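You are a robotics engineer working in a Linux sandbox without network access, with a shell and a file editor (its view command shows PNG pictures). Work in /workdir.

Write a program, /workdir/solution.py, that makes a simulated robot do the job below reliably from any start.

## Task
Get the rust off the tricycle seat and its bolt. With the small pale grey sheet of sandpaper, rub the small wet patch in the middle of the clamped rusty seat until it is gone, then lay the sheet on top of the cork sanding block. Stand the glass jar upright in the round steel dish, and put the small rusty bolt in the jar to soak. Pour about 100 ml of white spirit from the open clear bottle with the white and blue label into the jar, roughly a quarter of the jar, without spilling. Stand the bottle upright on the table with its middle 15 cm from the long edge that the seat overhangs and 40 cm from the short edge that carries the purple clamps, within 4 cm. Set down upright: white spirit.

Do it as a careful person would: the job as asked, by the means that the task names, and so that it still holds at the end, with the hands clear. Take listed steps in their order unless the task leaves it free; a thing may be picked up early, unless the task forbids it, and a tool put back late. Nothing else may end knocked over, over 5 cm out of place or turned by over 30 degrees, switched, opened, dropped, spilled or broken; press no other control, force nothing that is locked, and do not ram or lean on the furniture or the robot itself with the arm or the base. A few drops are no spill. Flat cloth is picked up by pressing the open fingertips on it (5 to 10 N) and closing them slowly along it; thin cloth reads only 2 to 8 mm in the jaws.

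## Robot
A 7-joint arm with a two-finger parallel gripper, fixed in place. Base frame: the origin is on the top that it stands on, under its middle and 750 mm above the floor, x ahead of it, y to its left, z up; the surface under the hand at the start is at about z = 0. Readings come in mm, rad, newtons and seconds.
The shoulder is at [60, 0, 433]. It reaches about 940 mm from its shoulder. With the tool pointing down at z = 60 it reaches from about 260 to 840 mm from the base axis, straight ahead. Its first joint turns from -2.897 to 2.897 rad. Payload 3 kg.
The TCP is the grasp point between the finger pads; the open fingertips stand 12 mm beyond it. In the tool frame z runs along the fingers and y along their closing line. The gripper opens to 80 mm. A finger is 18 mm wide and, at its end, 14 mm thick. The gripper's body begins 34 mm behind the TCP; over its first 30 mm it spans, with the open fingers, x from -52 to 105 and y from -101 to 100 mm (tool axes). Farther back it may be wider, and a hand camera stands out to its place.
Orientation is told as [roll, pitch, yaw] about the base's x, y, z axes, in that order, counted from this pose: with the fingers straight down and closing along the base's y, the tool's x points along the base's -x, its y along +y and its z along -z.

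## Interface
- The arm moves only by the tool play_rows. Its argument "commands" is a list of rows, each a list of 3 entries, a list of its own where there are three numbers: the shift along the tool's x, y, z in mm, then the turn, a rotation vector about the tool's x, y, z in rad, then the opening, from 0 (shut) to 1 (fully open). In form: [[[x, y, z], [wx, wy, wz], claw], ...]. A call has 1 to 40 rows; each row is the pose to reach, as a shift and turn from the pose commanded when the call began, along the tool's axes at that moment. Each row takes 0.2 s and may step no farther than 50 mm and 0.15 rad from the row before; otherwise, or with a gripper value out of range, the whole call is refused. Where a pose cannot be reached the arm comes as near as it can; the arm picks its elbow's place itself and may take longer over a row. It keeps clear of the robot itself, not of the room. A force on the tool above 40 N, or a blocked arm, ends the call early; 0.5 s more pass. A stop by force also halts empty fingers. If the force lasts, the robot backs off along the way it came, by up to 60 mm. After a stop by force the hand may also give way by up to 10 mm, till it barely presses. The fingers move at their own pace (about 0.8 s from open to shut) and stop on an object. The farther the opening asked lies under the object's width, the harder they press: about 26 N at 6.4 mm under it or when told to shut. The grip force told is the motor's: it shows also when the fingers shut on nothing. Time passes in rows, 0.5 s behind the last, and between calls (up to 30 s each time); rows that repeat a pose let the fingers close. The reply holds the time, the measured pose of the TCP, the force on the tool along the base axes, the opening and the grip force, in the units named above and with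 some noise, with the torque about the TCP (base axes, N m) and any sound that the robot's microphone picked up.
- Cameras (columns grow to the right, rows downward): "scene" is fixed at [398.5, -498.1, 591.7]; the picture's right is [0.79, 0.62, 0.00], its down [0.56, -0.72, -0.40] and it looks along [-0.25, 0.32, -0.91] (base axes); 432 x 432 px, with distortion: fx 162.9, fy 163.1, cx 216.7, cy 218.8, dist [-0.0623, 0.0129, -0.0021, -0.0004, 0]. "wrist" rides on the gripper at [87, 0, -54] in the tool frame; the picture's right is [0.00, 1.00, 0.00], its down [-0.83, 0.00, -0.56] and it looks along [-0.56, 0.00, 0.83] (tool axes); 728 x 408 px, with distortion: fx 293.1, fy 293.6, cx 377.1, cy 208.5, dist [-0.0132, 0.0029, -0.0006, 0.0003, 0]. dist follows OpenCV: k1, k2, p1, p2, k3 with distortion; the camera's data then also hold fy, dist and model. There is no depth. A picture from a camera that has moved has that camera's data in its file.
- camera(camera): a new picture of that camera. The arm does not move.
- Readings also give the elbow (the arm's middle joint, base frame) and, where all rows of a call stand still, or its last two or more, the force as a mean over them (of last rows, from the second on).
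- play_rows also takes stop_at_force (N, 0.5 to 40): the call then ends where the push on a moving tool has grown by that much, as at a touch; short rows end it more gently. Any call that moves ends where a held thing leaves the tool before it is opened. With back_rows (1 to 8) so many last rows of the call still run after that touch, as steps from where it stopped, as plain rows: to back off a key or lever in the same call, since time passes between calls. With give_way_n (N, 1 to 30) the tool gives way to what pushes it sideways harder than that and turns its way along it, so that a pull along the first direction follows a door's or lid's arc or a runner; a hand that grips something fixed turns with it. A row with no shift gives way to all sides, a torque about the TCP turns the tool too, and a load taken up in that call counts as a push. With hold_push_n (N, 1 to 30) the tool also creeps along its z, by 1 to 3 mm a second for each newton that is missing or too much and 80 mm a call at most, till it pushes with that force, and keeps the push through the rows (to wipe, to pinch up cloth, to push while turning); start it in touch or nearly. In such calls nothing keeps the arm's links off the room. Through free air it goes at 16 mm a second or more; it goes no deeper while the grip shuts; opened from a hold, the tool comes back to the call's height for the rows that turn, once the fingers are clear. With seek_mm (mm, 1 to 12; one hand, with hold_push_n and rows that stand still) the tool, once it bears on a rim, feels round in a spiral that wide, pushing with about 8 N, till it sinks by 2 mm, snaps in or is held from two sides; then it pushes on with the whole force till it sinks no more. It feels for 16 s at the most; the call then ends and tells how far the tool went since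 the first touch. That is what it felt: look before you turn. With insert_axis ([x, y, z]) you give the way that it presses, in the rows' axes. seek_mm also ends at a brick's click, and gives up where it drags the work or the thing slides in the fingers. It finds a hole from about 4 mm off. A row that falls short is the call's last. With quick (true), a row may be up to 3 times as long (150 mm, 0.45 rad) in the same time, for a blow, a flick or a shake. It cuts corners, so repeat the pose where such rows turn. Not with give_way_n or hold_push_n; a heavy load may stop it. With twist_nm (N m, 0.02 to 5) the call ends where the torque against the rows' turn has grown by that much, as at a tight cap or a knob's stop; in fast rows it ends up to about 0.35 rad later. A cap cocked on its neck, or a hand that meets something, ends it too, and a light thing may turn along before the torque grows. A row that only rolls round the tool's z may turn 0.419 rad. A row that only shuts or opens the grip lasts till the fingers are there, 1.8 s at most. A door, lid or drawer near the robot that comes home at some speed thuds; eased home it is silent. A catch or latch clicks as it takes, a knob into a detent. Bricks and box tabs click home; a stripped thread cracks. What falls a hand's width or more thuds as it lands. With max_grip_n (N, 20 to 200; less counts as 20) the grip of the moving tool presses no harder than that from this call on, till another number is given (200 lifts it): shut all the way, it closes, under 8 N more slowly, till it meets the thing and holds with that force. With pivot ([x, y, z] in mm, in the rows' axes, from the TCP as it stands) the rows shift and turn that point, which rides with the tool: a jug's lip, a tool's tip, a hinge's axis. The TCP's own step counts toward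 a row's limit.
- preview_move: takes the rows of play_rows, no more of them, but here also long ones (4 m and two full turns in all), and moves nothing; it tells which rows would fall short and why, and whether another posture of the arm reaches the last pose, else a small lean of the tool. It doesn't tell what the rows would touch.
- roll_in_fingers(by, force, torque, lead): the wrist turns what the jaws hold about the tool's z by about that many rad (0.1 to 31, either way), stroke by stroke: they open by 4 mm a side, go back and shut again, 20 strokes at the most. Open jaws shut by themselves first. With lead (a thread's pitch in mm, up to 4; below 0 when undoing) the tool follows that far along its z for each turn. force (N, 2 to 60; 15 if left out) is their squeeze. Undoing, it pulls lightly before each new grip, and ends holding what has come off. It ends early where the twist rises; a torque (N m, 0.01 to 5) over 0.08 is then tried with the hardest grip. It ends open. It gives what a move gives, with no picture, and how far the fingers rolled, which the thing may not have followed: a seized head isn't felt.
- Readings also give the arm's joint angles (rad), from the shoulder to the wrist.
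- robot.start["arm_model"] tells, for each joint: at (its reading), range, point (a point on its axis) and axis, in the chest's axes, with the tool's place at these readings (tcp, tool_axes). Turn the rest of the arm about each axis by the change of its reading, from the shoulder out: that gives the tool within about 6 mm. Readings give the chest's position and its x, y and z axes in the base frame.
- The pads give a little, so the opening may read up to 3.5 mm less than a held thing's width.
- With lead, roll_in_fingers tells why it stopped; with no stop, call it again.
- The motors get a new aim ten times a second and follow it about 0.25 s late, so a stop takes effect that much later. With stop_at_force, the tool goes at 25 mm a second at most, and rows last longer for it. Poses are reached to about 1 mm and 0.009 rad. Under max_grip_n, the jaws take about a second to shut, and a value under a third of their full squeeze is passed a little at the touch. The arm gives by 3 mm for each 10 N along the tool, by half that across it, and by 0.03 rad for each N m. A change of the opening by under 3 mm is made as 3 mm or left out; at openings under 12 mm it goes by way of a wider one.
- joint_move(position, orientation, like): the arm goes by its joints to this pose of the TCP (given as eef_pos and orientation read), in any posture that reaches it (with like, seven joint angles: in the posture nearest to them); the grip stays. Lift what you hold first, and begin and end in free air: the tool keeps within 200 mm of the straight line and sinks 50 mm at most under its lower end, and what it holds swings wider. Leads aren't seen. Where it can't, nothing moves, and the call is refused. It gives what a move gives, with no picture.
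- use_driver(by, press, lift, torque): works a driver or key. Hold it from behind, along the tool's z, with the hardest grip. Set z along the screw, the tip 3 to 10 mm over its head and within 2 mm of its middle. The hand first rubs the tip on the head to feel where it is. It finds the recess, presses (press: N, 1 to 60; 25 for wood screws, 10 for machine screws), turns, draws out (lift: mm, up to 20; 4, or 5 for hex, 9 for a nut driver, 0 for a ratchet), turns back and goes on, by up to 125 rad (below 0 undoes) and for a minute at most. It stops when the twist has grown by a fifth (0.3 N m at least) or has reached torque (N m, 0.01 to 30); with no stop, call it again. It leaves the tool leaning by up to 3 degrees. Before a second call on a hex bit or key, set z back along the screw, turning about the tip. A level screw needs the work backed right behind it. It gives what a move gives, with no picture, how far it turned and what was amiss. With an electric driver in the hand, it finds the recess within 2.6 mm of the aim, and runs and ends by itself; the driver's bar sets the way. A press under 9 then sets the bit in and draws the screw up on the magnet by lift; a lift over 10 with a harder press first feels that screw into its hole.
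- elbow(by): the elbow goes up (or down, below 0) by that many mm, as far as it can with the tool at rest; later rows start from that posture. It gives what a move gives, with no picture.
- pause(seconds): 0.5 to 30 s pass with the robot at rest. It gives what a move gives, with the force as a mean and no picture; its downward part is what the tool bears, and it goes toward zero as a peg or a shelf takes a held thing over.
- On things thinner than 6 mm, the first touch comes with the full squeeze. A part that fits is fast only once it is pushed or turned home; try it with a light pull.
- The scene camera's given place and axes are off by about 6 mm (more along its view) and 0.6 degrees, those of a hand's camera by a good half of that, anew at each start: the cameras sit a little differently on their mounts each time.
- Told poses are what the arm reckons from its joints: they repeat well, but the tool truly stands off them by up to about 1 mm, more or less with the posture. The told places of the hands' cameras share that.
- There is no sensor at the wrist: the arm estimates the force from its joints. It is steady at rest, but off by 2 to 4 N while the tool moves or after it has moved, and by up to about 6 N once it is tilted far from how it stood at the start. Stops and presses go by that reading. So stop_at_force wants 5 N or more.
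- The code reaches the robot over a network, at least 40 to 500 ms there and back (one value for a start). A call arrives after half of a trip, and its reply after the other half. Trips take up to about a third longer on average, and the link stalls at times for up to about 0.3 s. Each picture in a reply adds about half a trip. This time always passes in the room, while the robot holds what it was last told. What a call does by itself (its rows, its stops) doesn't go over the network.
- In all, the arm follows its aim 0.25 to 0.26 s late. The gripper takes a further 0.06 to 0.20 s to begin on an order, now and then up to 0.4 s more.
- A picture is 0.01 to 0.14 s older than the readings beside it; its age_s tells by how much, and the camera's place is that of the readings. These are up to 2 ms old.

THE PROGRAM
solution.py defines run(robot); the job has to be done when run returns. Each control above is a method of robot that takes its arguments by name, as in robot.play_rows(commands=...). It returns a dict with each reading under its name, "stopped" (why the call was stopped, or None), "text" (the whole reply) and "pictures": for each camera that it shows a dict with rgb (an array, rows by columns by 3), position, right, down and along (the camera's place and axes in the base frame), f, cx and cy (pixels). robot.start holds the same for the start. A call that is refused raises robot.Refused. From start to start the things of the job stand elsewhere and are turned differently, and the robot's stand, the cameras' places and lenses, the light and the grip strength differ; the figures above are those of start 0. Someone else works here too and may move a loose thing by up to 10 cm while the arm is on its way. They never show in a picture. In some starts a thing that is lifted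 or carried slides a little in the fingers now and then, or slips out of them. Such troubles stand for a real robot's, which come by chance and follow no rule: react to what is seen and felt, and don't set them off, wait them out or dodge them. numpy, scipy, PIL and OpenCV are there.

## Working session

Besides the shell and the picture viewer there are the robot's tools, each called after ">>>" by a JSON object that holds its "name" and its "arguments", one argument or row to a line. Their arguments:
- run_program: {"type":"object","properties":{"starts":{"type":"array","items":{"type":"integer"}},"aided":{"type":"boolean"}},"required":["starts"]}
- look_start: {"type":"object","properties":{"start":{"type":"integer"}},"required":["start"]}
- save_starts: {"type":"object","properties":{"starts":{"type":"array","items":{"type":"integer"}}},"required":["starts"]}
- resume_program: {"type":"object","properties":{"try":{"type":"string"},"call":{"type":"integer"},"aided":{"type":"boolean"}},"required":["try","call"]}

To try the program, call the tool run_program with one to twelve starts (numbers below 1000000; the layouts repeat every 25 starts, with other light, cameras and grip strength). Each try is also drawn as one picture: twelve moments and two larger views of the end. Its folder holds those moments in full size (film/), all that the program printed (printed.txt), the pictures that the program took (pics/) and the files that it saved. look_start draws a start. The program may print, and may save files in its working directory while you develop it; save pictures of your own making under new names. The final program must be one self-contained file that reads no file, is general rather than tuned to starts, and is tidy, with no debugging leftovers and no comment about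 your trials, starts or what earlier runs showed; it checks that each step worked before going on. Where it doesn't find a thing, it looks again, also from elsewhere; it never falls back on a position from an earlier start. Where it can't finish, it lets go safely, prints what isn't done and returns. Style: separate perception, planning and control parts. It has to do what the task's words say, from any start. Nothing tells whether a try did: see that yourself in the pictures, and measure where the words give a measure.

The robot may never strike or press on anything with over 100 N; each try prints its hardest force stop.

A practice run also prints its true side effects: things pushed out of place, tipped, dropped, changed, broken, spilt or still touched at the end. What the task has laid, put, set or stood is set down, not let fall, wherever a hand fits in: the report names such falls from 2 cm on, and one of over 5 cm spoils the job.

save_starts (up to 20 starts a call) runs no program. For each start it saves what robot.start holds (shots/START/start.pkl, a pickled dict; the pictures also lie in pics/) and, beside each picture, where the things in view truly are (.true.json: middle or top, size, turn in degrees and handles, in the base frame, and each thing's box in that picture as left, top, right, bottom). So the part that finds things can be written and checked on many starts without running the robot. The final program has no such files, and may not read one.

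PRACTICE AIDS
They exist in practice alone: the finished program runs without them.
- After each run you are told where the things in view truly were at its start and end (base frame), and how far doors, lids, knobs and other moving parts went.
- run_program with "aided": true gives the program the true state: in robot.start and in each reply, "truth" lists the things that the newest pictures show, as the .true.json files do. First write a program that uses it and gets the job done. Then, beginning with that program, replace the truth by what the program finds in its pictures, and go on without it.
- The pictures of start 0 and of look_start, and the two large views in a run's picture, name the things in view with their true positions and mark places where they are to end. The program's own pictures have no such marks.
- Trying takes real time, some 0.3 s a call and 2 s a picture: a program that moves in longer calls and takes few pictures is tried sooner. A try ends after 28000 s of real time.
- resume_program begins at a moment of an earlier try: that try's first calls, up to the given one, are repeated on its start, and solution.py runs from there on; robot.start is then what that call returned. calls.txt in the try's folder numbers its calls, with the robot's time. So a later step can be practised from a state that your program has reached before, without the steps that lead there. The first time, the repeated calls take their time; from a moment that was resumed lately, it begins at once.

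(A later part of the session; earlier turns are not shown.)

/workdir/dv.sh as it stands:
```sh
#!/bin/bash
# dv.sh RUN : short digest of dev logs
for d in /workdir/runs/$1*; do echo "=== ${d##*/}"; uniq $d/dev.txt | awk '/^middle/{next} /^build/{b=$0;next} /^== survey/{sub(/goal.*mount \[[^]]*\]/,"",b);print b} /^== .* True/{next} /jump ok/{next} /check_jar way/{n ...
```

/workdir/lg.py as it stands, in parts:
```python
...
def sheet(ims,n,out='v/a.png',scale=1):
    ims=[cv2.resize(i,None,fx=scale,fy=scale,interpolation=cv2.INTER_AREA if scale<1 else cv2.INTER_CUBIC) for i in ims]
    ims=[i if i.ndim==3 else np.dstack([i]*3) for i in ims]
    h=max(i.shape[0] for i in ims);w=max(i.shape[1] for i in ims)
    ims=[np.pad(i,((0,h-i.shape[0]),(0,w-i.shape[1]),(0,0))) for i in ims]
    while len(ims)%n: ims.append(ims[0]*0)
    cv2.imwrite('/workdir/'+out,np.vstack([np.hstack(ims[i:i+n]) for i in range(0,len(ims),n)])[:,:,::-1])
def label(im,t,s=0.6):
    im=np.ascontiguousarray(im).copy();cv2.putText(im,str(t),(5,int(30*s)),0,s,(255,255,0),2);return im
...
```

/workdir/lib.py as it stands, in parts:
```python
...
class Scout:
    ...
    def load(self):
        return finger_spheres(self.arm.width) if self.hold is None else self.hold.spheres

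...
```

>>> {"name": "run_program", "arguments": {
  "starts": [157,160,161,163,164],
  "aided": true
}}

```text
start 157: the program ran to its end; ended at 524 s after 195 calls; force stops 1, the hardest at 40 N; side effects: none; picture: runs/051_start157/film.png
truly, at the start (base frame, mm): sandpaper middle [361.0, 177.0, 1.0], its own corners [[315.0, 183.0, 0.0], [386.0, 139.0, 0.0], [406.0, 171.0, 0.0], [335.0, 215.0, 0.0]], 100% lying open; sanding block middle [619.0, 237.0, 15.0], turned 46.0 degrees; glass jar middle [180.0, 319.0, 50.0], turned -161.0 degrees; steel parts dish middle [298.0, -68.0, 21.0], turned -33.0 degrees; white spirit bottle middle [573.0, 106.0, 122.0], turned -45.0 degrees; work table top [672.0, -134.0, 0.0], turned -45.0 degrees; tricycle seat middle [385.0, 455.0, 8.0], turned -45.0 degrees; side bar clamp middle [228.0, 433.0, -112.0], turned -32.0 degrees
truly, at the end (base frame, mm): sandpaper middle [616.0, 236.0, 34.0], its own corners [[624.0, 276.0, 37.0], [588.0, 208.0, 35.0], [623.0, 205.0, 32.0], [651.0, 251.0, 30.0]], 87% lying open; sanding block middle [618.0, 236.0, 15.0], turned 46.0 degrees; glass jar middle [311.0, -75.0, 64.0], turned 117.0 degrees; steel parts dish middle [298.0, -68.0, 21.0], turned -33.0 degrees; white spirit bottle middle [522.0, 174.0, 122.0], turned -90.0 degrees; work table top [672.0, -134.0, 0.0], turned -45.0 degrees; cordless drill middle [599.0, -132.0, 146.0], turned -45.0 degrees; battery pack middle [580.0, -113.0, 28.0], turned -45.0 degrees; work lamp middle [716.0, 12.0, 142.0], turned 133.0 degrees; lamp head middle [712.0, 17.0, 218.0], turned to 0.0 degrees (shut -30.0, open 30.0); cordless drill wire brush middle [702.0, -235.0, 202.0], turned to 0.0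 degrees (shut 0.0, open 360.0); battery pack middle [716.0, 12.0, 28.0], turned 133.0 degrees; cotton rag middle [410.0, -439.0, 4.0], its own corners [[381.0, -330.0, 12.0], [521.0, -414.0, 3.0], [442.0, -550.0, 3.0], [300.0, -463.0, 3.0]], 100% lying open; tricycle step plate middle [781.0, -138.0, 14.0], turned -45.0 degrees
truly, parts that move: lamp head turns from -30 (shut) to 30 (open) degrees: 0 at the start, 0 to 0 on the way, 0 at the end; lamp button slides from 0 (shut) to 4 (open) mm: -0 at the start, -0 to -0 on the way, -0 at the end; cordless drill wire brush turns from 0 (shut) to 360 (open) degrees: 0 at the start, 0 to 0 on the way, 0 at the end; cordless drill gear slider slides from 0 (shut) to 14 (open) mm: 0 at the start, 0 to 0 on the way, 0 at the end; cordless drill reversing slider slides from 0 (shut) to 6 (open) mm: 0 at the start, 0 to 0 on the way, 0 at the end; corner clamp release lever turns from 0 (shut) to 12 (open) degrees: -0 at the start, -0 to -0 on the way, -0 at the end; corner clamp jaw slides from 0 (shut) to 195 (open) mm: 45.6 at the start, 45.6 to 45.6 on the way, 45.6 at the end; side clamp release lever turns from 0 (shut) to 12 (open) degrees: -0 at the start, -0 to -0 on the way, -0 at the end
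Trouble: the jar is not in the fingers
The job is done.

start 160: the program ran to its end; ended at 611 s after 236 calls; force stops 0; side effects: none; picture: runs/051_start160/film.png
truly, at the start (base frame, mm): sandpaper middle [380.0, -130.0, 1.0], its own corners [[352.0, -93.0, 0.0], [371.0, -175.0, 0.0], [408.0, -167.0, 0.0], [389.0, -85.0, 0.0]], 100% lying open; sanding block middle [586.0, -142.0, 15.0], turned -24.0 degrees; glass jar middle [354.0, 0.0, 50.0], turned 33.0 degrees; steel parts dish middle [169.0, -255.0, 21.0], turned 99.0 degrees; rusty bolt middle [461.0, -82.0, 15.0], turned 98.0 degrees; white spirit bottle middle [386.0, -334.0, 122.0], turned 90.0 degrees; work table top [380.0, -570.0, 0.0], turned -90.0 degrees; tricycle seat middle [594.0, 50.0, 8.0], turned -90.0 degrees; side bar clamp middle [467.0, 145.0, -112.0], turned -77.0 degrees; corner bar clamp middle [630.0, 151.0, -112.0], turned -88.0 degrees; side clamp release lever middle [458.0, 183.0, -40.0], turned to -0.0 degrees (shut 0.0, open 12.0); corner clamp release lever middle [629.0, 189.0, -40.0], turned to -0.0 degrees (shut 0.0, open 12.0)
truly, at the end (base frame, mm): sandpaper middle [586.0, -139.0, 34.0], its own corners [[541.0, -143.0, 34.0], [612.0, -169.0, 41.0], [631.0, -136.0, 36.0], [556.0, -108.0, 35.0]], 100% lying open; sanding block middle [586.0, -142.0, 15.0], turned -24.0 degrees; glass jar middle [169.0, -257.0, 64.0], turned -31.0 degrees; steel parts dish middle [169.0, -255.0, 21.0], turned 99.0 degrees; white spirit bottle middle [505.0, -251.0, 122.0], turned 75.0 degrees; work table top [380.0, -570.0, 0.0], turned -90.0 degrees; cordless drill middle [330.0, -518.0, 146.0], turned -90.0 degrees; battery pack middle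 [330.0, -490.0, 28.0], turned -90.0 degrees; cordless drill gear slider middle [330.0, -508.0, 238.0], slid to 0.0 (shut 0.0, open 14.0); work lamp middle [515.0, -498.0, 142.0], turned 88.0 degrees; lamp head middle [515.0, -491.0, 218.0], turned to 0.0 degrees (shut -30.0, open 30.0); flat screwdriver middle [225.0, -650.0, 15.0], turned 92.0 degrees; cordless drill wire brush middle [330.0, -663.0, 202.0], turned to 0.0 degrees (shut 0.0, open 360.0); cotton rag middle [-21.0, -600.0, 4.0], its own corners [[36.0, -503.0, 12.0], [75.0, -661.0, 3.0], [-77.0, -702.0, 3.0], [-116.0, -540.0, 3.0]], 100% lying open; battery pack middle [515.0, -498.0, 28.0], turned 88.0 degrees; wire brush middle [172.0, -645.0, 20.0], turned -90.0 degrees
truly, parts that move: side clamp release lever turns from 0 (shut) to 12 (open) degrees: -0 at the start, -0 to -0 on the way, -0 at the end; corner clamp release lever turns from 0 (shut) to 12 (open) degrees: -0 at the start, -0 to -0 on the way, -0 at the end; cordless drill gear slider slides from 0 (shut) to 14 (open) mm: 0 at the start, 0 to 0 on the way, 0 at the end; lamp head turns from -30 (shut) to 30 (open) degrees: 0 at the start, 0 to 0 on the way, 0 at the end; lamp button slides from 0 (shut) to 4 (open) mm: -0 at the start, -0 to -0 on the way, -0 at the end; cordless drill wire brush turns from 0 (shut) to 360 (open) degrees: 0 at the start, 0 to 0 on the way, 0 at the end; side clamp jaw slides from 0 (shut) to 195 (open) mm: 45.6 at the start, 45.6 to 45.6 on the way, 45.6 at the end; corner clamp jaw slides from 0 (shut) to 195 (open) mm: 45.6 at the start, 45.6 to 45.6 on the way, 45.6 at the end
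The job is done.

start 161: the program ran to its end; ended at 510 s after 190 calls; force stops 0; side effects: none; picture: runs/051_start161/film.png
truly, at the start (base frame, mm): sandpaper middle [424.0, -113.0, 1.0], its own corners [[430.0, -67.0, 0.0], [386.0, -139.0, 0.0], [418.0, -159.0, 0.0], [463.0, -87.0, 0.0]], 100% lying open; sanding block middle [546.0, -245.0, 15.0], turned 41.0 degrees; glass jar middle [418.0, 38.0, 50.0], turned -127.0 degrees; steel parts dish middle [231.0, -98.0, 21.0], turned -49.0 degrees; white spirit bottle middle [393.0, -414.0, 122.0], turned -136.0 degrees; work table top [113.0, -424.0, 0.0], turned -135.0 degrees
truly, at the end (base frame, mm): sandpaper middle [557.0, -239.0, 35.0], its own corners [[552.0, -273.0, 36.0], [595.0, -228.0, 35.0], [568.0, -201.0, 35.0], [524.0, -250.0, 34.0]], 87% lying open; sanding block middle [546.0, -245.0, 15.0], turned 41.0 degrees; glass jar middle [232.0, -92.0, 64.0], turned -133.0 degrees; steel parts dish middle [231.0, -98.0, 21.0], turned -49.0 degrees; white spirit bottle middle [427.0, -280.0, 122.0], turned -136.0 degrees; work table top [113.0, -424.0, 0.0], turned -135.0 degrees; cordless drill middle [115.0, -352.0, 146.0], turned -135.0 degrees; battery pack middle [134.0, -332.0, 28.0], turned -135.0 degrees; cordless drill gear slider middle [122.0, -345.0, 238.0], slid to 0.0 (shut 0.0, open 14.0); work lamp middle [260.0, -469.0, 142.0], turned 43.0 degrees; lamp head middle [264.0, -464.0, 218.0], turned to 0.0 degrees (shut -30.0, open 30.0); battery pack middle [260.0, -469.0, 28.0], turned 43.0 degrees; cordless drill wire brush middle [12.0, -454.0, 202.0], turned to 0.0 degrees (shut 0.0, open 360.0); flat screwdriver middle [-53.0, -371.0, 15.0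], turned 47.0 degrees
truly, parts that move: lamp head turns from -30 (shut) to 30 (open) degrees: 0 at the start, 0 to 0 on the way, 0 at the end; cordless drill gear slider slides from 0 (shut) to 14 (open) mm: 0 at the start, 0 to 0 on the way, 0 at the end; cordless drill wire brush turns from 0 (shut) to 360 (open) degrees: 0 at the start, 0 to 0 on the way, 0 at the end; side clamp release lever turns from 0 (shut) to 12 (open) degrees: -0 at the start, -0 to -0 on the way, -0 at the end; corner clamp release lever turns from 0 (shut) to 12 (open) degrees: -0 at the start, -0 to -0 on the way, -0 at the end; side clamp jaw slides from 0 (shut) to 195 (open) mm: 45.6 at the start, 45.6 to 45.6 on the way, 45.6 at the end; corner clamp jaw slides from 0 (shut) to 195 (open) mm: 45.6 at the start, 45.6 to 45.6 on the way, 45.6 at the end; lamp button slides from 0 (shut) to 4 (open) mm: -0 at the start, -0 to -0 on the way, -0 at the end
The job is done.

start 163: the program ran to its end; ended at 505 s after 183 calls; force stops 0; side effects: none; picture: runs/051_start163/film.png
truly, at the start (base frame, mm): sandpaper middle [460.0, -78.0, 1.0], its own corners [[466.0, -32.0, 0.0], [421.0, -103.0, 0.0], [454.0, -123.0, 0.0], [498.0, -52.0, 0.0]], 100% lying open; sanding block middle [602.0, -249.0, 15.0], turned -41.0 degrees; glass jar middle [444.0, 168.0, 50.0], turned -22.0 degrees; steel parts dish middle [268.0, 73.0, 21.0], turned 49.0 degrees; rusty bolt middle [407.0, 60.0, 15.0], turned -103.0 degrees; white spirit bottle middle [499.0, -361.0, 122.0], turned 122.0 degrees
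truly, at the end (base frame, mm): glass jar middle [263.0, 83.0, 64.0], turned 72.0 degrees; steel parts dish middle [268.0, 73.0, 21.0], turned 49.0 degrees; white spirit bottle middle [459.0, -243.0, 122.0], turned 126.0 degrees; side bar clamp middle [716.0, 55.0, -112.0], turned -122.0 degrees; battery pack middle [170.0, -297.0, 28.0], turned -135.0 degrees; cordless drill middle [150.0, -316.0, 146.0], turned -135.0 degrees
truly, parts that move: lamp head turns from -30 (shut) to 30 (open) degrees: 0 at the start, 0 to 0 on the way, 0 at the end; cordless drill gear slider slides from 0 (shut) to 14 (open) mm: 0 at the start, 0 to 0 on the way, 0 at the end; side clamp release lever turns from 0 (shut) to 12 (open) degrees: -0 at the start, -0 to -0 on the way, -0 at the end; side clamp jaw slides from 0 (shut) to 195 (open) mm: 45.6 at the start, 45.6 to 45.6 on the way, 45.6 at the end; corner clamp jaw slides from 0 (shut) to 195 (open) mm: 45.6 at the start, 45.6 to 45.6 on the way, 45.6 at the end; corner clamp release lever turns from 0 (shut) to 12 (open) degrees: -0 at the start, -0 to -0 on the way, -0 at the end; side clamp trigger turns from 0 (shut) to 17 (open) degrees: -0 at the start, -0 to -0 on the way, -0 at the end; lamp button slides from 0 (shut) to 4 (open) mm: -0 at the start, -0 to -0 on the way, -0 at the end
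The job is done.

start 164: the program ran to its end; ended at 541 s after 204 calls; force stops 0; side effects: none; picture: runs/051_start164/film.png
truly, at the start (base frame, mm): sandpaper middle [389.0, -148.0, 1.0], its own corners [[395.0, -103.0, 0.0], [351.0, -174.0, 0.0], [383.0, -194.0, 0.0], [427.0, -123.0, 0.0]], 100% lying open; sanding block middle [541.0, -295.0, 15.0], turned 130.0 degrees; glass jar middle [281.0, 180.0, 50.0], turned 5.0 degrees; steel parts dish middle [165.0, -169.0, 21.0], turned -144.0 degrees; rusty bolt middle [351.0, -110.0, 15.0], turned -145.0 degrees; white spirit bottle middle [339.0, -313.0, 122.0], turned 126.0 degrees; work table top [78.0, -460.0, 0.0], turned -135.0 degrees; cordless drill gear slider middle [86.0, -380.0, 238.0], slid to 0.0 (shut 0.0, open 14.0); lamp head middle [229.0, -500.0, 218.0], turned to 0.0 degrees (shut -30.0, open 30.0); lamp button middle [242.0, -487.0, 145.0], slid to -0.0 (shut 0.0, open 4.0); cordless drill middle [80.0, -387.0, 146.0], turned -135.0 degrees; work lamp middle [224.0, -504.0, 142.0], turned 43.0 degrees; grey primer can cap middle [200.0, -631.0, 186.0], turned -125.0 degrees; cordless drill wire brush middle [-23.0, -490.0, 202.0], turned to 0.0 degrees (shut 0.0, open 360.0); battery pack middle [99.0, -368.0, 28.0], turned -135.0 degrees; battery pack middle [224.0, -504.0, 28.0], turned 43.0 degrees
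truly, at the end (base frame, mm): sandpaper middle [544.0, -301.0, 34.0], its own corners [[582.0, -318.0, 34.0], [539.0, -258.0, 32.0], [507.0, -280.0, 32.0], [553.0, -343.0, 35.0]], 100% lying open; sanding block middle [541.0, -296.0, 15.0], turned 130.0 degrees; glass jar middle [175.0, -183.0, 64.0], turned -23.0 degrees; steel parts dish middle [165.0, -169.0, 21.0], turned -144.0 degrees; white spirit bottle middle [396.0, -316.0, 122.0], turned 120.0 degrees; work table top [78.0, -460.0, 0.0], turned -135.0 degrees; cordless drill middle [80.0, -387.0, 146.0], turned -135.0 degrees; battery pack middle [99.0, -368.0, 28.0], turned -135.0 degrees; cordless drill gear slider middle [86.0, -380.0, 238.0], slid to 0.0 (shut 0.0, open 14.0); work lamp middle [224.0, -504.0, 142.0], turned 43.0 degrees; lamp head middle [229.0, -500.0, 218.0], turned to 0.0 degrees (shut -30.0, open 30.0); battery pack middle [224.0, -504.0, 28.0], turned 43.0 degrees; wing nut middle [122.0, -521.0, 28.0], turned -135.0 degrees; cordless drill wire brush middle [-23.0, -490.0, 202.0], turned to 0.0 degrees (shut 0.0, open 360.0); flat screwdriver middle [-88.0, -407.0, 15.0], turned 47.0 degrees; tricycle step plate middle [74.0, -569.0, 14.0], turned -135.0 degrees
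truly, parts that move: cordless drill gear slider slides from 0 (shut) to 14 (open) mm: 0 at the start, 0 to 0 on the way, 0 at the end; lamp head turns from -30 (shut) to 30 (open) degrees: 0 at the start, 0 to 0 on the way, 0 at the end; lamp button slides from 0 (shut) to 4 (open) mm: -0 at the start, -0 to -0 on the way, -0 at the end; cordless drill wire brush turns from 0 (shut) to 360 (open) degrees: 0 at the start, 0 to 0 on the way, 0 at the end; cordless drill reversing slider slides from 0 (shut) to 6 (open) mm: 0 at the start, 0 to 0 on the way, 0 at the end; side clamp release lever turns from 0 (shut) to 12 (open) degrees: -0 at the start, -0 to -0 on the way, -0 at the end; corner clamp release lever turns from 0 (shut) to 12 (open) degrees: -0 at the start, -0 to -0 on the way, -0 at the end; side clamp jaw slides from 0 (shut) to 195 (open) mm: 45.6 at the start, 45.6 to 45.6 on the way, 45.6 at the end
The job is done.
```

```bash
cd /workdir; ./dv.sh 051 130 | grep -v gauge; grep -h "left\|rest" runs/051*/dev.txt | tr '\n' ';' | cut -c1-900
```

```text
=== 051_start157
build True 67s [0.57, 0.85, 0.5, 1.05, 0.62, 0.93] ['0.7', '1.6', '1.1', '2.1', '1.8', '1.4'] 
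#26 patch [-620.1 238.3] 1134 0.54
 STOP stopped in row 6: the force on the tool passed its limit at 40 N (the readings are from after the stop); the commanded p rub
held sheet w 2.2 grip 24.7 t 176.9
#28 rest 0.32 [-612.6 246. ]
#30 look sheet [-303.3 233.4 30. ] [0.7, 0.9] err 11.5
 pick raised Trouble('the jar is not in the fingers') in stand_jar
held jar w 5.5 grip 25.0 t 318.0
held bolt w 5.2 grip 25.3 t 350.8
held bottle w 71.0 grip 24.0 t 395.8
=== 051_start160
build True 67s [0.52, 0.87, 0.54, 1.02, 0.68, 0.75] ['1.1', '1.2', '1.3', '3.3', '2.3', '622.4'] {'bolt'}
#26 look bolt None [0.62] 
#27 look bolt None [0.69] 
 plan views_along way0 J mark -1.12 lean 0 0s
#41 patch [-619.1 240.2] 1111 0.5
held sheet w 2.1 grip 26.0 t 267.5
#43 rest 0.35 [-616.7 241. ]
held jar w 6.0 grip 26.0 t 372.5
held bolt w 5.1 grip 26.3 t 408.7
held bottle w 71.1 grip 25.5 t 457.3
=== 051_start161
build True 66s [0.62, 0.82, 0.57, 1.16, 0.81, 0.94] ['1.5', '1.4', '1.9', '2.6', '1.9', '1.2'] 
#26 patch [-620.1 239.1] 1102 0.38
held sheet w 2.0 grip 35.4 t 180.3
#28 rest 0.28 [-622.3 236.6]
 touch 8.3 w 2.0
#30 look sheet [-438.8 180.6 30. ] [0.69, 0.91, 0.34] err 6.7
held jar w 5.4 grip 34.9 t 309.3
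held bolt w 5.1 grip 34.7 t 342.3
 plan approach way7 mark -0.39 lean -45 3s
held bottle w 69.4 grip 20.7 t 389.0
=== 051_start163
 plan views_along way0 J mark -0.03 lean 0 0s
build True 68s [0.61, 0.82, 0.58, 1.03, 0.79, 0.93] ['2.1', '0.7', '1.3', '2.3', '0.4', '1.5'] 
#26 patch [-618.2 240.7] 1104 0.57
held sheet w 2.3 grip 24.8 t 171.2
#28 rest 0.18 [-613.9 253.7]
#30 look sheet [-422.7 229.7 30. ] [0.63, 0.9, 0.05] err 18.2
held jar w 4.9 grip 25.0 t 292.2
held bolt w 4.9 grip 25.2 t 326.3
 plan approach way6 mark -0.20 lean 35 2s
held bottle w 71.0 grip 24.9 t 378.6
=== 051_start164
build True 67s [0.49, 0.8, 0.38, 0.93, 0.8, 0.94] ['2.2', '1.2', '3.0', '1.4', '0.7', '1.9'] {'jar'}
#27 patch [-620.2 240.7] 1120 0.51
held sheet w 2.2 grip 42.9 t 193.2
#29 rest 0.41 [-620.9 241.5]
#31 look sheet [-445.5 216.7 30. ] [0.61, 1.02, 0.37] err 4.2
held jar w 5.4 grip 43.1 t 317.6
held bolt w 4.9 grip 42.6 t 349.8
 plan approach way5 mark -0.46 lean -35 2s
held bottle w 71.1 grip 21.5 t 396.2
#28 rest 0.32 [-612.6  246. ];  left 92.5 head 7.25;  left 42.5 head 6.75;#43 rest 0.35 [-616.7  241. ];  left 70.0 head 5.75;  left 42.5 head 6.25;  left 32.5 head 5.75;#28 rest 0.28 [-622.3  236.6];  left 92.5 head 7.25;  left 45.0 head 7.0;#28 rest 0.18 [-613.9  253.7];  left 80.0 head 6.5;  left 42.5 head 6.5;#29 rest 0.41 [-620.9  241.5];  left 87.5 head 6.5;  left 52.5 head 7.0;  left 40.0 head 6.5;
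```

View /workdir/runs/051_start157/film.png

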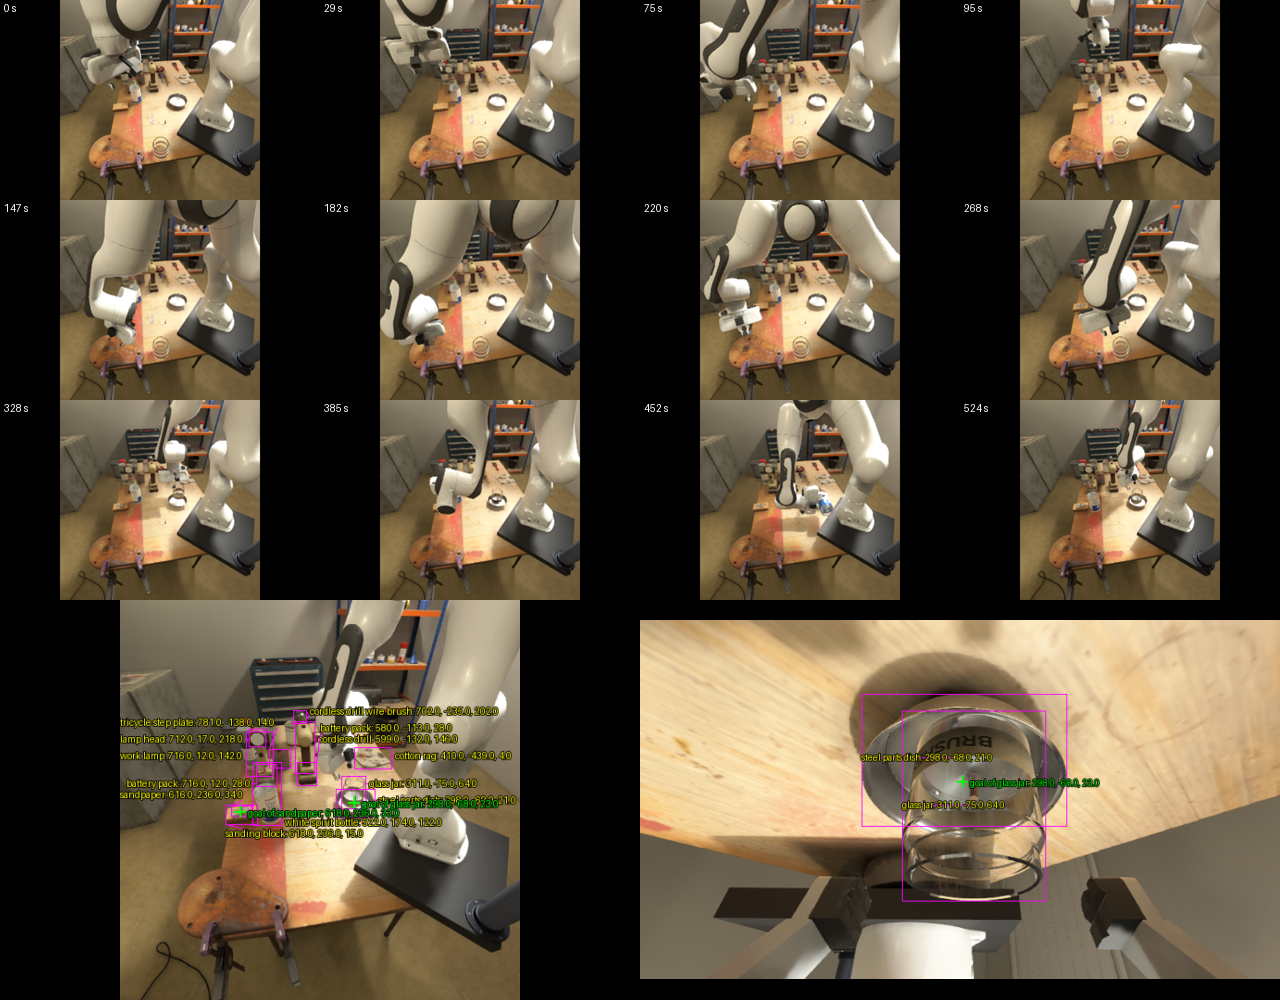

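```bash
cd /workdir && export OMP_NUM_THREADS=1 OPENBLAS_NUM_THREADS=1 && cat lg.py | head -40; python - <<'E'
import pickle,glob,numpy as np,cv2
from lg import sheet,label
ims=[]
for r,ks in (('157',(28,29,30)),('161',(28,29,30)),('163',(28,29,30))):
    for k in ks:
        c=pickle.load(open(f'runs/051_start{r}/log/{k:03d}.pkl','rb'));ims.append(label(c['rgb'][40:408,160:600].copy(),f"{r} {k} {c['tag'][-25:]}"))
sheet(ims,3,scale=1.0)
E
```

```text
import pickle,sys,cv2,numpy as np,glob
def log(r): return pickle.load(open(glob.glob(f'/workdir/runs/{r}')[0]+'/log.pkl','rb'))
def sheet(ims,n,out='v/a.png',scale=1):
    ims=[cv2.resize(i,None,fx=scale,fy=scale,interpolation=cv2.INTER_AREA if scale<1 else cv2.INTER_CUBIC) for i in ims]
    ims=[i if i.ndim==3 else np.dstack([i]*3) for i in ims]
    h=max(i.shape[0] for i in ims);w=max(i.shape[1] for i in ims)
    ims=[np.pad(i,((0,h-i.shape[0]),(0,w-i.shape[1]),(0,0))) for i in ims]
    while len(ims)%n: ims.append(ims[0]*0)
    cv2.imwrite('/workdir/'+out,np.vstack([np.hstack(ims[i:i+n]) for i in range(0,len(ims),n)])[:,:,::-1])
def label(im,t,s=0.6):
    im=np.ascontiguousarray(im).copy();cv2.putText(im,str(t),(5,int(30*s)),0,s,(255,255,0),2);return im
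if __name__=='__main__':
    n,scale,tags=int(sys.argv[1]),float(sys.argv[2]),sys.argv[3].split(',')
    sheet([label(c['rgb'],f"{r[-7:]} {k} {c['tag']}") for r in sys.argv[4:] for k,c in enumerate(log(r)) if c['tag'] in tags],n,scale=scale)
```

View /workdir/v/a.png

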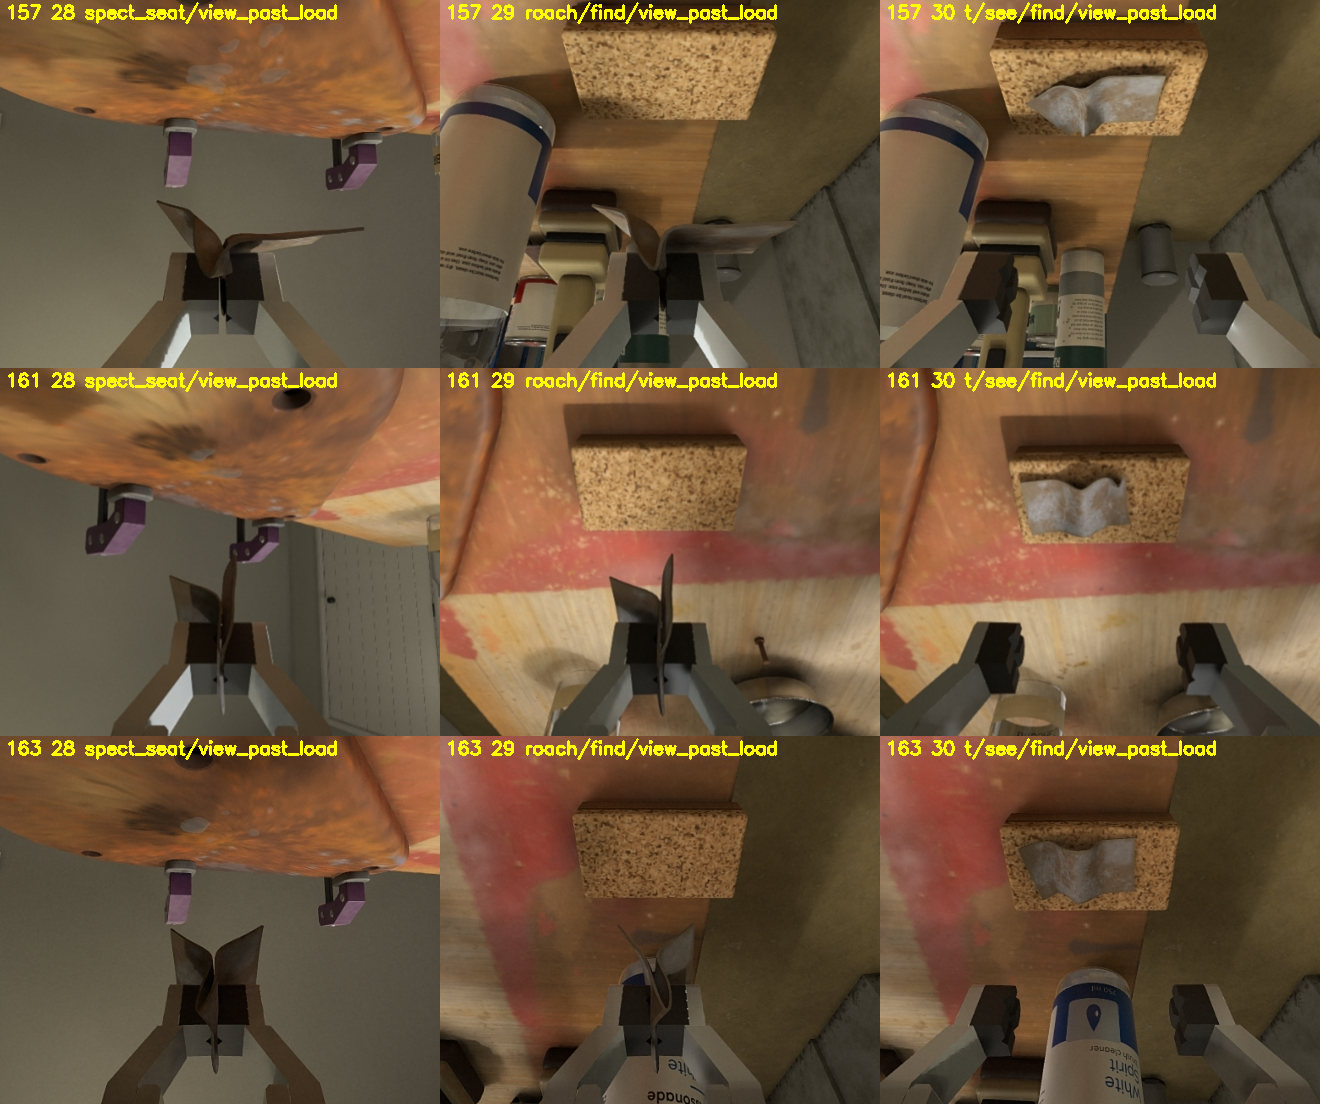

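>>> {"name": "run_program", "arguments": {
  "starts": [166,167,168,169,170],
  "aided": true
}}

```text
start 166: the program ran to its end; ended at 481 s after 180 calls; force stops 0; side effects: none; picture: runs/052_start166/film.png
truly, at the start (base frame, mm): sandpaper middle [380.0, 270.0, 1.0], its own corners [[352.0, 307.0, 0.0], [371.0, 225.0, 0.0], [408.0, 233.0, 0.0], [389.0, 315.0, 0.0]], 100% lying open; sanding block middle [583.0, 276.0, 15.0], turned 58.0 degrees; glass jar middle [193.0, 482.0, 50.0], turned -130.0 degrees; steel parts dish middle [190.0, 283.0, 21.0], turned -166.0 degrees; rusty bolt middle [438.0, 314.0, 15.0], turned 91.0 degrees; white spirit bottle middle [579.0, 112.0, 122.0], turned -113.0 degrees; work table top [380.0, -170.0, 0.0], turned -90.0 degrees; lamp head middle [515.0, -91.0, 218.0], turned to 0.0 degrees (shut -30.0, open 30.0); lamp button middle [516.0, -74.0, 145.0], slid to -0.0 (shut 0.0, open 4.0); cordless drill middle [330.0, -118.0, 146.0], turned -90.0 degrees; work lamp middle [515.0, -98.0, 142.0], turned 88.0 degrees; grey primer can cap middle [588.0, -205.0, 186.0], turned -80.0 degrees; cordless drill wire brush middle [330.0, -263.0, 202.0], turned to 0.0 degrees (shut 0.0, open 360.0); battery pack middle [515.0, -98.0, 28.0], turned 88.0 degrees; battery pack middle [330.0, -90.0, 28.0], turned -90.0 degrees; red paint can cap middle [592.0, -290.0, 186.0], turned -105.0 degrees
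truly, at the end (base frame, mm): sandpaper middle [590.0, 281.0, 35.0], its own corners [[589.0, 239.0, 36.0], [625.0, 304.0, 34.0], [593.0, 324.0, 34.0], [556.0, 257.0, 34.0]], 100% lying open; sanding block middle [583.0, 276.0, 15.0], turned 58.0 degrees; glass jar middle [192.0, 284.0, 64.0], turned -70.0 degrees; steel parts dish middle [190.0, 283.0, 21.0], turned -166.0 degrees; white spirit bottle middle [501.0, 150.0, 122.0], turned -137.0 degrees; work table top [380.0, -170.0, 0.0], turned -90.0 degrees; side bar clamp middle [467.0, 545.0, -112.0], turned -77.0 degrees; side clamp release lever middle [458.0, 583.0, -40.0], turned to -0.0 degrees (shut 0.0, open 12.0); side clamp jaw middle [460.0, 577.0, -72.0], slid to 45.6 (shut 0.0, open 195.0)
truly, parts that move: lamp head turns from -30 (shut) to 30 (open) degrees: 0 at the start, 0 to 0 on the way, 0 at the end; lamp button slides from 0 (shut) to 4 (open) mm: -0 at the start, -0 to -0 on the way, -0 at the end; cordless drill wire brush turns from 0 (shut) to 360 (open) degrees: 0 at the start, 0 to 0 on the way, 0 at the end; cordless drill gear slider slides from 0 (shut) to 14 (open) mm: 0 at the start, 0 to 0 on the way, 0 at the end; cordless drill reversing slider slides from 0 (shut) to 6 (open) mm: 0 at the start, 0 to 0 on the way, 0 at the end; side clamp release lever turns from 0 (shut) to 12 (open) degrees: -0 at the start, -0 to -0 on the way, -0 at the end; corner clamp release lever turns from 0 (shut) to 12 (open) degrees: -0 at the start, -0 to -0 on the way, -0 at the end; side clamp jaw slides from 0 (shut) to 195 (open) mm: 45.6 at the start, 45.6 to 45.6 on the way, 45.6 at the end
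The job is done.

start 167: the program ran to its end; ended at 523 s after 202 calls; force stops 0; side effects: none; picture: runs/052_start167/film.png
truly, at the start (base frame, mm): sandpaper middle [354.0, -184.0, 1.0], its own corners [[360.0, -138.0, 0.0], [315.0, -209.0, 0.0], [347.0, -229.0, 0.0], [392.0, -158.0, 0.0]], 100% lying open; sanding block middle [462.0, -274.0, 15.0], turned 117.0 degrees; glass jar middle [357.0, -53.0, 50.0], turned 170.0 degrees; steel parts dish middle [146.0, -218.0, 21.0], turned -124.0 degrees; rusty bolt middle [341.0, -256.0, 15.0], turned -122.0 degrees; white spirit bottle middle [333.0, -390.0, 122.0], turned 179.0 degrees; work table top [43.0, -495.0, 0.0], turned -135.0 degrees; cordless drill gear slider middle [51.0, -416.0, 238.0], slid to 0.0 (shut 0.0, open 14.0); lamp head middle [194.0, -535.0, 218.0], turned to 0.0 degrees (shut -30.0, open 30.0); cordless drill middle [44.0, -423.0, 146.0], turned -135.0 degrees; lamp button middle [207.0, -523.0, 145.0], slid to -0.0 (shut 0.0, open 4.0); work lamp middle [189.0, -539.0, 142.0], turned 43.0 degrees; grey primer can cap middle [165.0, -667.0, 186.0], turned -125.0 degrees; battery pack middle [64.0, -403.0, 28.0], turned -135.0 degrees; cordless drill wire brush middle [-58.0, -525.0, 202.0], turned to 0.0 degrees (shut 0.0, open 360.0); battery pack middle [189.0, -539.0, 28.0], turned 43.0 degrees
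truly, at the end (base frame, mm): sandpaper middle [456.0, -266.0, 35.0], its own corners [[423.0, -241.0, 39.0], [457.0, -308.0, 37.0], [490.0, -290.0, 37.0], [458.0, -226.0, 36.0]], 100% lying open; sanding block middle [461.0, -272.0, 15.0], turned 117.0 degrees; glass jar middle [160.0, -231.0, 64.0], turned 49.0 degrees; steel parts dish middle [146.0, -218.0, 21.0], turned -124.0 degrees; white spirit bottle middle [357.0, -353.0, 122.0], turned 119.0 degrees; work table top [43.0, -495.0, 0.0], turned -135.0 degrees; cordless drill middle [44.0, -423.0, 146.0], turned -135.0 degrees; battery pack middle [64.0, -403.0, 28.0], turned -135.0 degrees; cordless drill gear slider middle [51.0, -416.0, 238.0], slid to 0.0 (shut 0.0, open 14.0); lamp button middle [207.0, -523.0, 145.0], slid to -0.0 (shut 0.0, open 4.0); work lamp middle [189.0, -539.0, 142.0], turned 43.0 degrees; lamp head middle [194.0, -535.0, 218.0], turned to 0.0 degrees (shut -30.0, open 30.0); battery pack middle [189.0, -539.0, 28.0], turned 43.0 degrees; cordless drill wire brush middle [-58.0, -525.0, 202.0], turned to 0.0 degrees (shut 0.0, open 360.0); tricycle step plate middle [39.0, -605.0, 14.0], turned -135.0 degrees; flat screwdriver middle [-124.0, -442.0, 15.0], turned 47.0 degrees
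truly, parts that move: cordless drill gear slider slides from 0 (shut) to 14 (open) mm: 0 at the start, 0 to 0 on the way, 0 at the end; lamp head turns from -30 (shut) to 30 (open) degrees: 0 at the start, 0 to 0 on the way, 0 at the end; lamp button slides from 0 (shut) to 4 (open) mm: -0 at the start, -0 to -0 on the way, -0 at the end; cordless drill wire brush turns from 0 (shut) to 360 (open) degrees: 0 at the start, 0 to 0 on the way, 0 at the end; cordless drill reversing slider slides from 0 (shut) to 6 (open) mm: 0 at the start, 0 to 0 on the way, 0 at the end; side clamp release lever turns from 0 (shut) to 12 (open) degrees: -0 at the start, -0 to -0 on the way, -0 at the end; corner clamp release lever turns from 0 (shut) to 12 (open) degrees: -0 at the start, -0 to -0 on the way, -0 at the end; side clamp jaw slides from 0 (shut) to 195 (open) mm: 45.6 at the start, 45.6 to 45.6 on the way, 45.6 at the end
The job is done.

start 168: the program ran to its end; ended at 492 s after 179 calls; force stops 0; side effects: none; picture: runs/052_start168/film.png
truly, at the start (base frame, mm): sandpaper middle [380.0, 270.0, 1.0], its own corners [[352.0, 307.0, 0.0], [371.0, 225.0, 0.0], [408.0, 233.0, 0.0], [389.0, 315.0, 0.0]], 100% lying open; sanding block middle [608.0, 259.0, 15.0], turned -113.0 degrees; glass jar middle [267.0, 430.0, 50.0], turned 8.0 degrees; steel parts dish middle [187.0, 169.0, 21.0], turned 94.0 degrees; rusty bolt middle [323.0, 208.0, 15.0], turned 168.0 degrees; white spirit bottle middle [533.0, 110.0, 122.0], turned -97.0 degrees; work table top [380.0, -170.0, 0.0], turned -90.0 degrees
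truly, at the end (base frame, mm): sandpaper middle [605.0, 255.0, 35.0], its own corners [[608.0, 213.0, 36.0], [635.0, 284.0, 34.0], [600.0, 297.0, 37.0], [574.0, 228.0, 35.0]], 100% lying open; sanding block middle [608.0, 258.0, 15.0], turned -113.0 degrees; glass jar middle [198.0, 169.0, 64.0], turned -103.0 degrees; steel parts dish middle [187.0, 169.0, 21.0], turned 94.0 degrees; white spirit bottle middle [502.0, 155.0, 122.0], turned -149.0 degrees; work table top [380.0, -170.0, 0.0], turned -90.0 degrees; cordless drill reversing slider middle [333.0, -99.0, 158.0], slid to 0.0 (shut 0.0, open 6.0); cordless drill middle [330.0, -118.0, 146.0], turned -90.0 degrees; battery pack middle [330.0, -90.0, 28.0], turned -90.0 degrees; work lamp middle [515.0, -98.0, 142.0], turned 88.0 degrees; lamp head middle [515.0, -91.0, 218.0], turned to 0.0 degrees (shut -30.0, open 30.0); battery pack middle [515.0, -98.0, 28.0], turned 88.0 degrees; side bar clamp middle [467.0, 545.0, -112.0], turned -77.0 degrees
truly, parts that move: lamp head turns from -30 (shut) to 30 (open) degrees: 0 at the start, 0 to 0 on the way, 0 at the end; lamp button slides from 0 (shut) to 4 (open) mm: -0 at the start, -0 to -0 on the way, -0 at the end; cordless drill reversing slider slides from 0 (shut) to 6 (open) mm: 0 at the start, 0 to 0 on the way, 0 at the end; side clamp release lever turns from 0 (shut) to 12 (open) degrees: -0 at the start, -0 to -0 on the way, -0 at the end; corner clamp release lever turns from 0 (shut) to 12 (open) degrees: -0 at the start, -0 to -0 on the way, -0 at the end; side clamp jaw slides from 0 (shut) to 195 (open) mm: 45.6 at the start, 45.6 to 45.6 on the way, 45.6 at the end; corner clamp jaw slides from 0 (shut) to 195 (open) mm: 45.6 at the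 start, 45.6 to 45.6 on the way, 45.6 at the end; side clamp trigger turns from 0 (shut) to 17 (open) degrees: -0 at the start, -0 to -0 on the way, -0 at the end
The job is done.

start 169: the program ran to its end; ended at 532 s after 195 calls; force stops 0; side effects: none; picture: runs/052_start169/film.png
truly, at the start (base frame, mm): sandpaper middle [380.0, 270.0, 1.0], its own corners [[352.0, 307.0, 0.0], [371.0, 225.0, 0.0], [408.0, 233.0, 0.0], [389.0, 315.0, 0.0]], 100% lying open; sanding block middle [501.0, 259.0, 15.0], turned -169.0 degrees; glass jar middle [106.0, 300.0, 50.0], turned -169.0 degrees; steel parts dish middle [312.0, 103.0, 21.0], turned 39.0 degrees; white spirit bottle middle [510.0, 73.0, 122.0], turned -161.0 degrees; work table top [380.0, -170.0, 0.0], turned -90.0 degrees; lamp head middle [515.0, -91.0, 218.0], turned to 0.0 degrees (shut -30.0, open 30.0); cordless drill gear slider middle [330.0, -108.0, 238.0], slid to 0.0 (shut 0.0, open 14.0); lamp button middle [516.0, -74.0, 145.0], slid to -0.0 (shut 0.0, open 4.0); cordless drill middle [330.0, -118.0, 146.0], turned -90.0 degrees; work lamp middle [515.0, -98.0, 142.0], turned 88.0 degrees
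truly, at the end (base frame, mm): sandpaper middle [502.0, 259.0, 34.0], its own corners [[468.0, 232.0, 34.0], [542.0, 248.0, 34.0], [535.0, 285.0, 36.0], [461.0, 269.0, 34.0]], 100% lying open; sanding block middle [501.0, 259.0, 15.0], turned -169.0 degrees; glass jar middle [312.0, 104.0, 64.0], turned 152.0 degrees; steel parts dish middle [312.0, 103.0, 21.0], turned 39.0 degrees; white spirit bottle middle [502.0, 157.0, 122.0], turned -150.0 degrees; cordless drill reversing slider middle [333.0, -99.0, 158.0], slid to 0.0 (shut 0.0, open 6.0); cordless drill middle [330.0, -118.0, 146.0], turned -90.0 degrees; battery pack middle [330.0, -90.0, 28.0], turned -90.0 degrees; work lamp middle [515.0, -98.0, 142.0], turned 88.0 degrees; lamp head middle [515.0, -91.0, 218.0], turned to 0.0 degrees (shut -30.0, open 30.0); battery pack middle [515.0, -98.0, 28.0], turned 88.0 degrees; wing nut middle [455.0, -182.0, 28.0], turned -90.0 degrees; cordless drill wire brush middle [330.0, -263.0, 202.0], turned to 0.0 degrees (shut 0.0, open 360.0); tricycle seat middle [594.0, 450.0, 8.0], turned -90.0 degrees
truly, parts that move: lamp head turns from -30 (shut) to 30 (open) degrees: 0 at the start, 0 to 0 on the way, 0 at the end; cordless drill gear slider slides from 0 (shut) to 14 (open) mm: 0 at the start, 0 to 0 on the way, 0 at the end; lamp button slides from 0 (shut) to 4 (open) mm: -0 at the start, -0 to -0 on the way, -0 at the end; cordless drill reversing slider slides from 0 (shut) to 6 (open) mm: 0 at the start, 0 to 0 on the way, 0 at the end; cordless drill wire brush turns from 0 (shut) to 360 (open) degrees: 0 at the start, 0 to 0 on the way, 0 at the end; side clamp release lever turns from 0 (shut) to 12 (open) degrees: -0 at the start, -0 to -0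 on the way, -0 at the end; corner clamp release lever turns from 0 (shut) to 12 (open) degrees: -0 at the start, -0 to -0 on the way, -0 at the end; side clamp jaw slides from 0 (shut) to 195 (open) mm: 45.6 at the start, 45.6 to 45.6 on the way, 45.6 at the end
Trouble: the jar is not in the fingers
The job is done.

start 170: the program ran to its end; ended at 509 s after 185 calls; force stops 0; side effects: none; picture: runs/052_start170/film.png
truly, at the start (base frame, mm): sandpaper middle [389.0, -148.0, 1.0], its own corners [[395.0, -103.0, 0.0], [351.0, -174.0, 0.0], [383.0, -194.0, 0.0], [427.0, -123.0, 0.0]], 100% lying open; sanding block middle [448.0, -238.0, 15.0], turned -38.0 degrees; glass jar middle [377.0, 155.0, 50.0], turned -37.0 degrees; steel parts dish middle [190.0, -139.0, 21.0], turned -155.0 degrees; rusty bolt middle [332.0, -37.0, 15.0], turned -141.0 degrees; white spirit bottle middle [413.0, -437.0, 122.0], turned 37.0 degrees; work table top [78.0, -460.0, 0.0], turned -135.0 degrees; lamp head middle [229.0, -500.0, 218.0], turned to 0.0 degrees (shut -30.0, open 30.0); cordless drill gear slider middle [86.0, -380.0, 238.0], slid to 0.0 (shut 0.0, open 14.0); cordless drill middle [80.0, -387.0, 146.0], turned -135.0 degrees
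truly, at the end (base frame, mm): sanding block middle [447.0, -236.0, 15.0], turned -38.0 degrees; glass jar middle [207.0, -143.0, 64.0], turned -63.0 degrees; steel parts dish middle [190.0, -139.0, 21.0], turned -155.0 degrees; white spirit bottle middle [392.0, -315.0, 122.0], turned 38.0 degrees; work table top [78.0, -460.0, 0.0], turned -135.0 degrees; cordless drill middle [80.0, -387.0, 146.0], turned -135.0 degrees; battery pack middle [99.0, -368.0, 28.0], turned -135.0 degrees; cordless drill gear slider middle [86.0, -380.0, 238.0], slid to 0.0 (shut 0.0, open 14.0); work lamp middle [224.0, -504.0, 142.0], turned 43.0 degrees; lamp head middle [229.0, -500.0, 218.0], turned to 0.0 degrees (shut -30.0, open 30.0); battery pack middle [224.0, -504.0, 28.0], turned 43.0 degrees; cordless drill wire brush middle [-23.0, -490.0, 202.0], turned to 0.0 degrees (shut 0.0, open 360.0); flat screwdriver middle [-88.0, -407.0, 15.0], turned 47.0 degrees
truly, parts that move: lamp head turns from -30 (shut) to 30 (open) degrees: 0 at the start, 0 to 0 on the way, 0 at the end; cordless drill gear slider slides from 0 (shut) to 14 (open) mm: 0 at the start, 0 to 0 on the way, 0 at the end; lamp button slides from 0 (shut) to 4 (open) mm: -0 at the start, -0 to -0 on the way, -0 at the end; cordless drill reversing slider slides from 0 (shut) to 6 (open) mm: 0 at the start, 0 to 0 on the way, 0 at the end; cordless drill wire brush turns from 0 (shut) to 360 (open) degrees: 0 at the start, 0 to 0 on the way, 0 at the end; corner clamp release lever turns from 0 (shut) to 12 (open) degrees: -0 at the start, -0 to -0 on the way, -0 at the end; side clamp release lever turns from 0 (shut) to 12 (open) degrees: -0 at the start, -0 to -0 on the way, -0 at the end; corner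 clamp jaw slides from 0 (shut) to 195 (open) mm: 45.6 at the start, 45.6 to 45.6 on the way, 45.6 at the end
The job is done.
```

```bash
cd /workdir; ./dv.sh 052 130 | grep -v gauge; grep -h "left" runs/052*/dev.txt | tr '\n' ';' | cut -c1-900
```

```text
=== 052_start166
build True 70s [0.56, 0.83, 0.51, 0.97, 0.81, 0.91] ['2.1', '2.9', '2.6', '0.1', '1.1', '1.2'] 
#26 patch [-619.2 240.8] 1099 0.44
held sheet w 2.2 grip 29.1 t 175.2
#28 rest 0.21 [-617.6 245.3]
#30 look sheet [-454.7 211.7 30. ] [0.92, 1.06, 0.33] err 4.1
held jar w 4.3 grip 28.5 t 271.4
held bolt w 5.0 grip 28.9 t 302.0
held bottle w 70.6 grip 22.3 t 351.9
 touch 15.4 w 69.7
=== 052_start167
build True 69s [0.57, 0.84, 0.55, 0.98, 0.73, 0.92] ['0.9', '0.4', '1.9', '1.3', '1.2', '1.5'] 
#26 patch [-620.2 239.7] 1084 0.46
held sheet w 2.1 grip 28.5 t 185.0
#28 rest 0.27 [-621.8 237.4]
held jar w 5.9 grip 28.7 t 289.4
held bolt w 5.2 grip 28.9 t 327.6
held bottle w 69.3 grip 21.3 t 372.6
=== 052_start168
build True 69s [0.59, 0.81, 0.58, 0.89, 0.79, 0.9] ['2.1', '2.6', '1.3', '4.3', '1.6', '1.9'] 
#26 patch [-617.7 238.9] 1086 0.48
held sheet w 2.0 grip 32.8 t 174.6
#28 rest 0.24 [-613.3 247.7]
#30 look sheet [-421.5 220. 30. ] [0.63, 1.02, 0.34] err 6.1
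held jar w 5.3 grip 33.4 t 288.1
held bolt w 4.8 grip 33.1 t 320.4
 plan approach way5 mark -0.26 lean -35 3s
held bottle w 71.2 grip 19.5 t 370.7
=== 052_start169
build True 69s [0.56, 0.84, 0.53, 1.16, 0.77, 0.89] ['2.3', '2.4', '2.9', '3.9', '3.6', '2.1'] 
#26 patch [-621.5 239.2] 1165 0.56
held sheet w 2.2 grip 28.7 t 185.2
#28 rest 0.10 [-616.9 251.7]
#30 look sheet [-431.5 117.7 30. ] [0.61, 1.01, 0.32] err 5.0
 pick raised Trouble('the jar is not in the fingers') in stand_jar
held jar w 5.6 grip 28.0 t 328.1
held bolt w 5.0 grip 27.6 t 361.0
#37 look jar [-274. -71. 14.] [0.39, 0.86] err 3.7
held bottle w 71.3 grip 20.4 t 408.9
 touch 7.7 w 69.4
=== 052_start170
build True 71s [0.6, 0.8, 0.4, 1.17, 0.82, 0.95] ['2.3', '1.8', '2.3', '0.8', '1.4', '0.8'] 
#26 patch [-618.9 238.8] 1098 0.48
held sheet w 2.1 grip 23.4 t 182.4
#28 rest 0.34 [-619.6 238.9]
#29 look block [-413.2 104.7 0. ] [1.54] err 4.9
held jar w 5.5 grip 23.4 t 302.4
held bolt w 5.2 grip 23.5 t 333.7
 plan approach way5 mark -0.40 lean -35 2s
held bottle w 70.7 grip 22.3 t 383.7
  left 77.5 head 7.5;  left 32.5 head 7.25;  left 87.5 head 6.75;  left 50.0 head 7.25;  left 37.5 head 6.75;  left 85.0 head 6.5;  left 45.0 head 6.5;  left 77.5 head 7.25;  left 35.0 head 7.25;  left 77.5 head 6.75;  left 37.5 head 6.75;
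```

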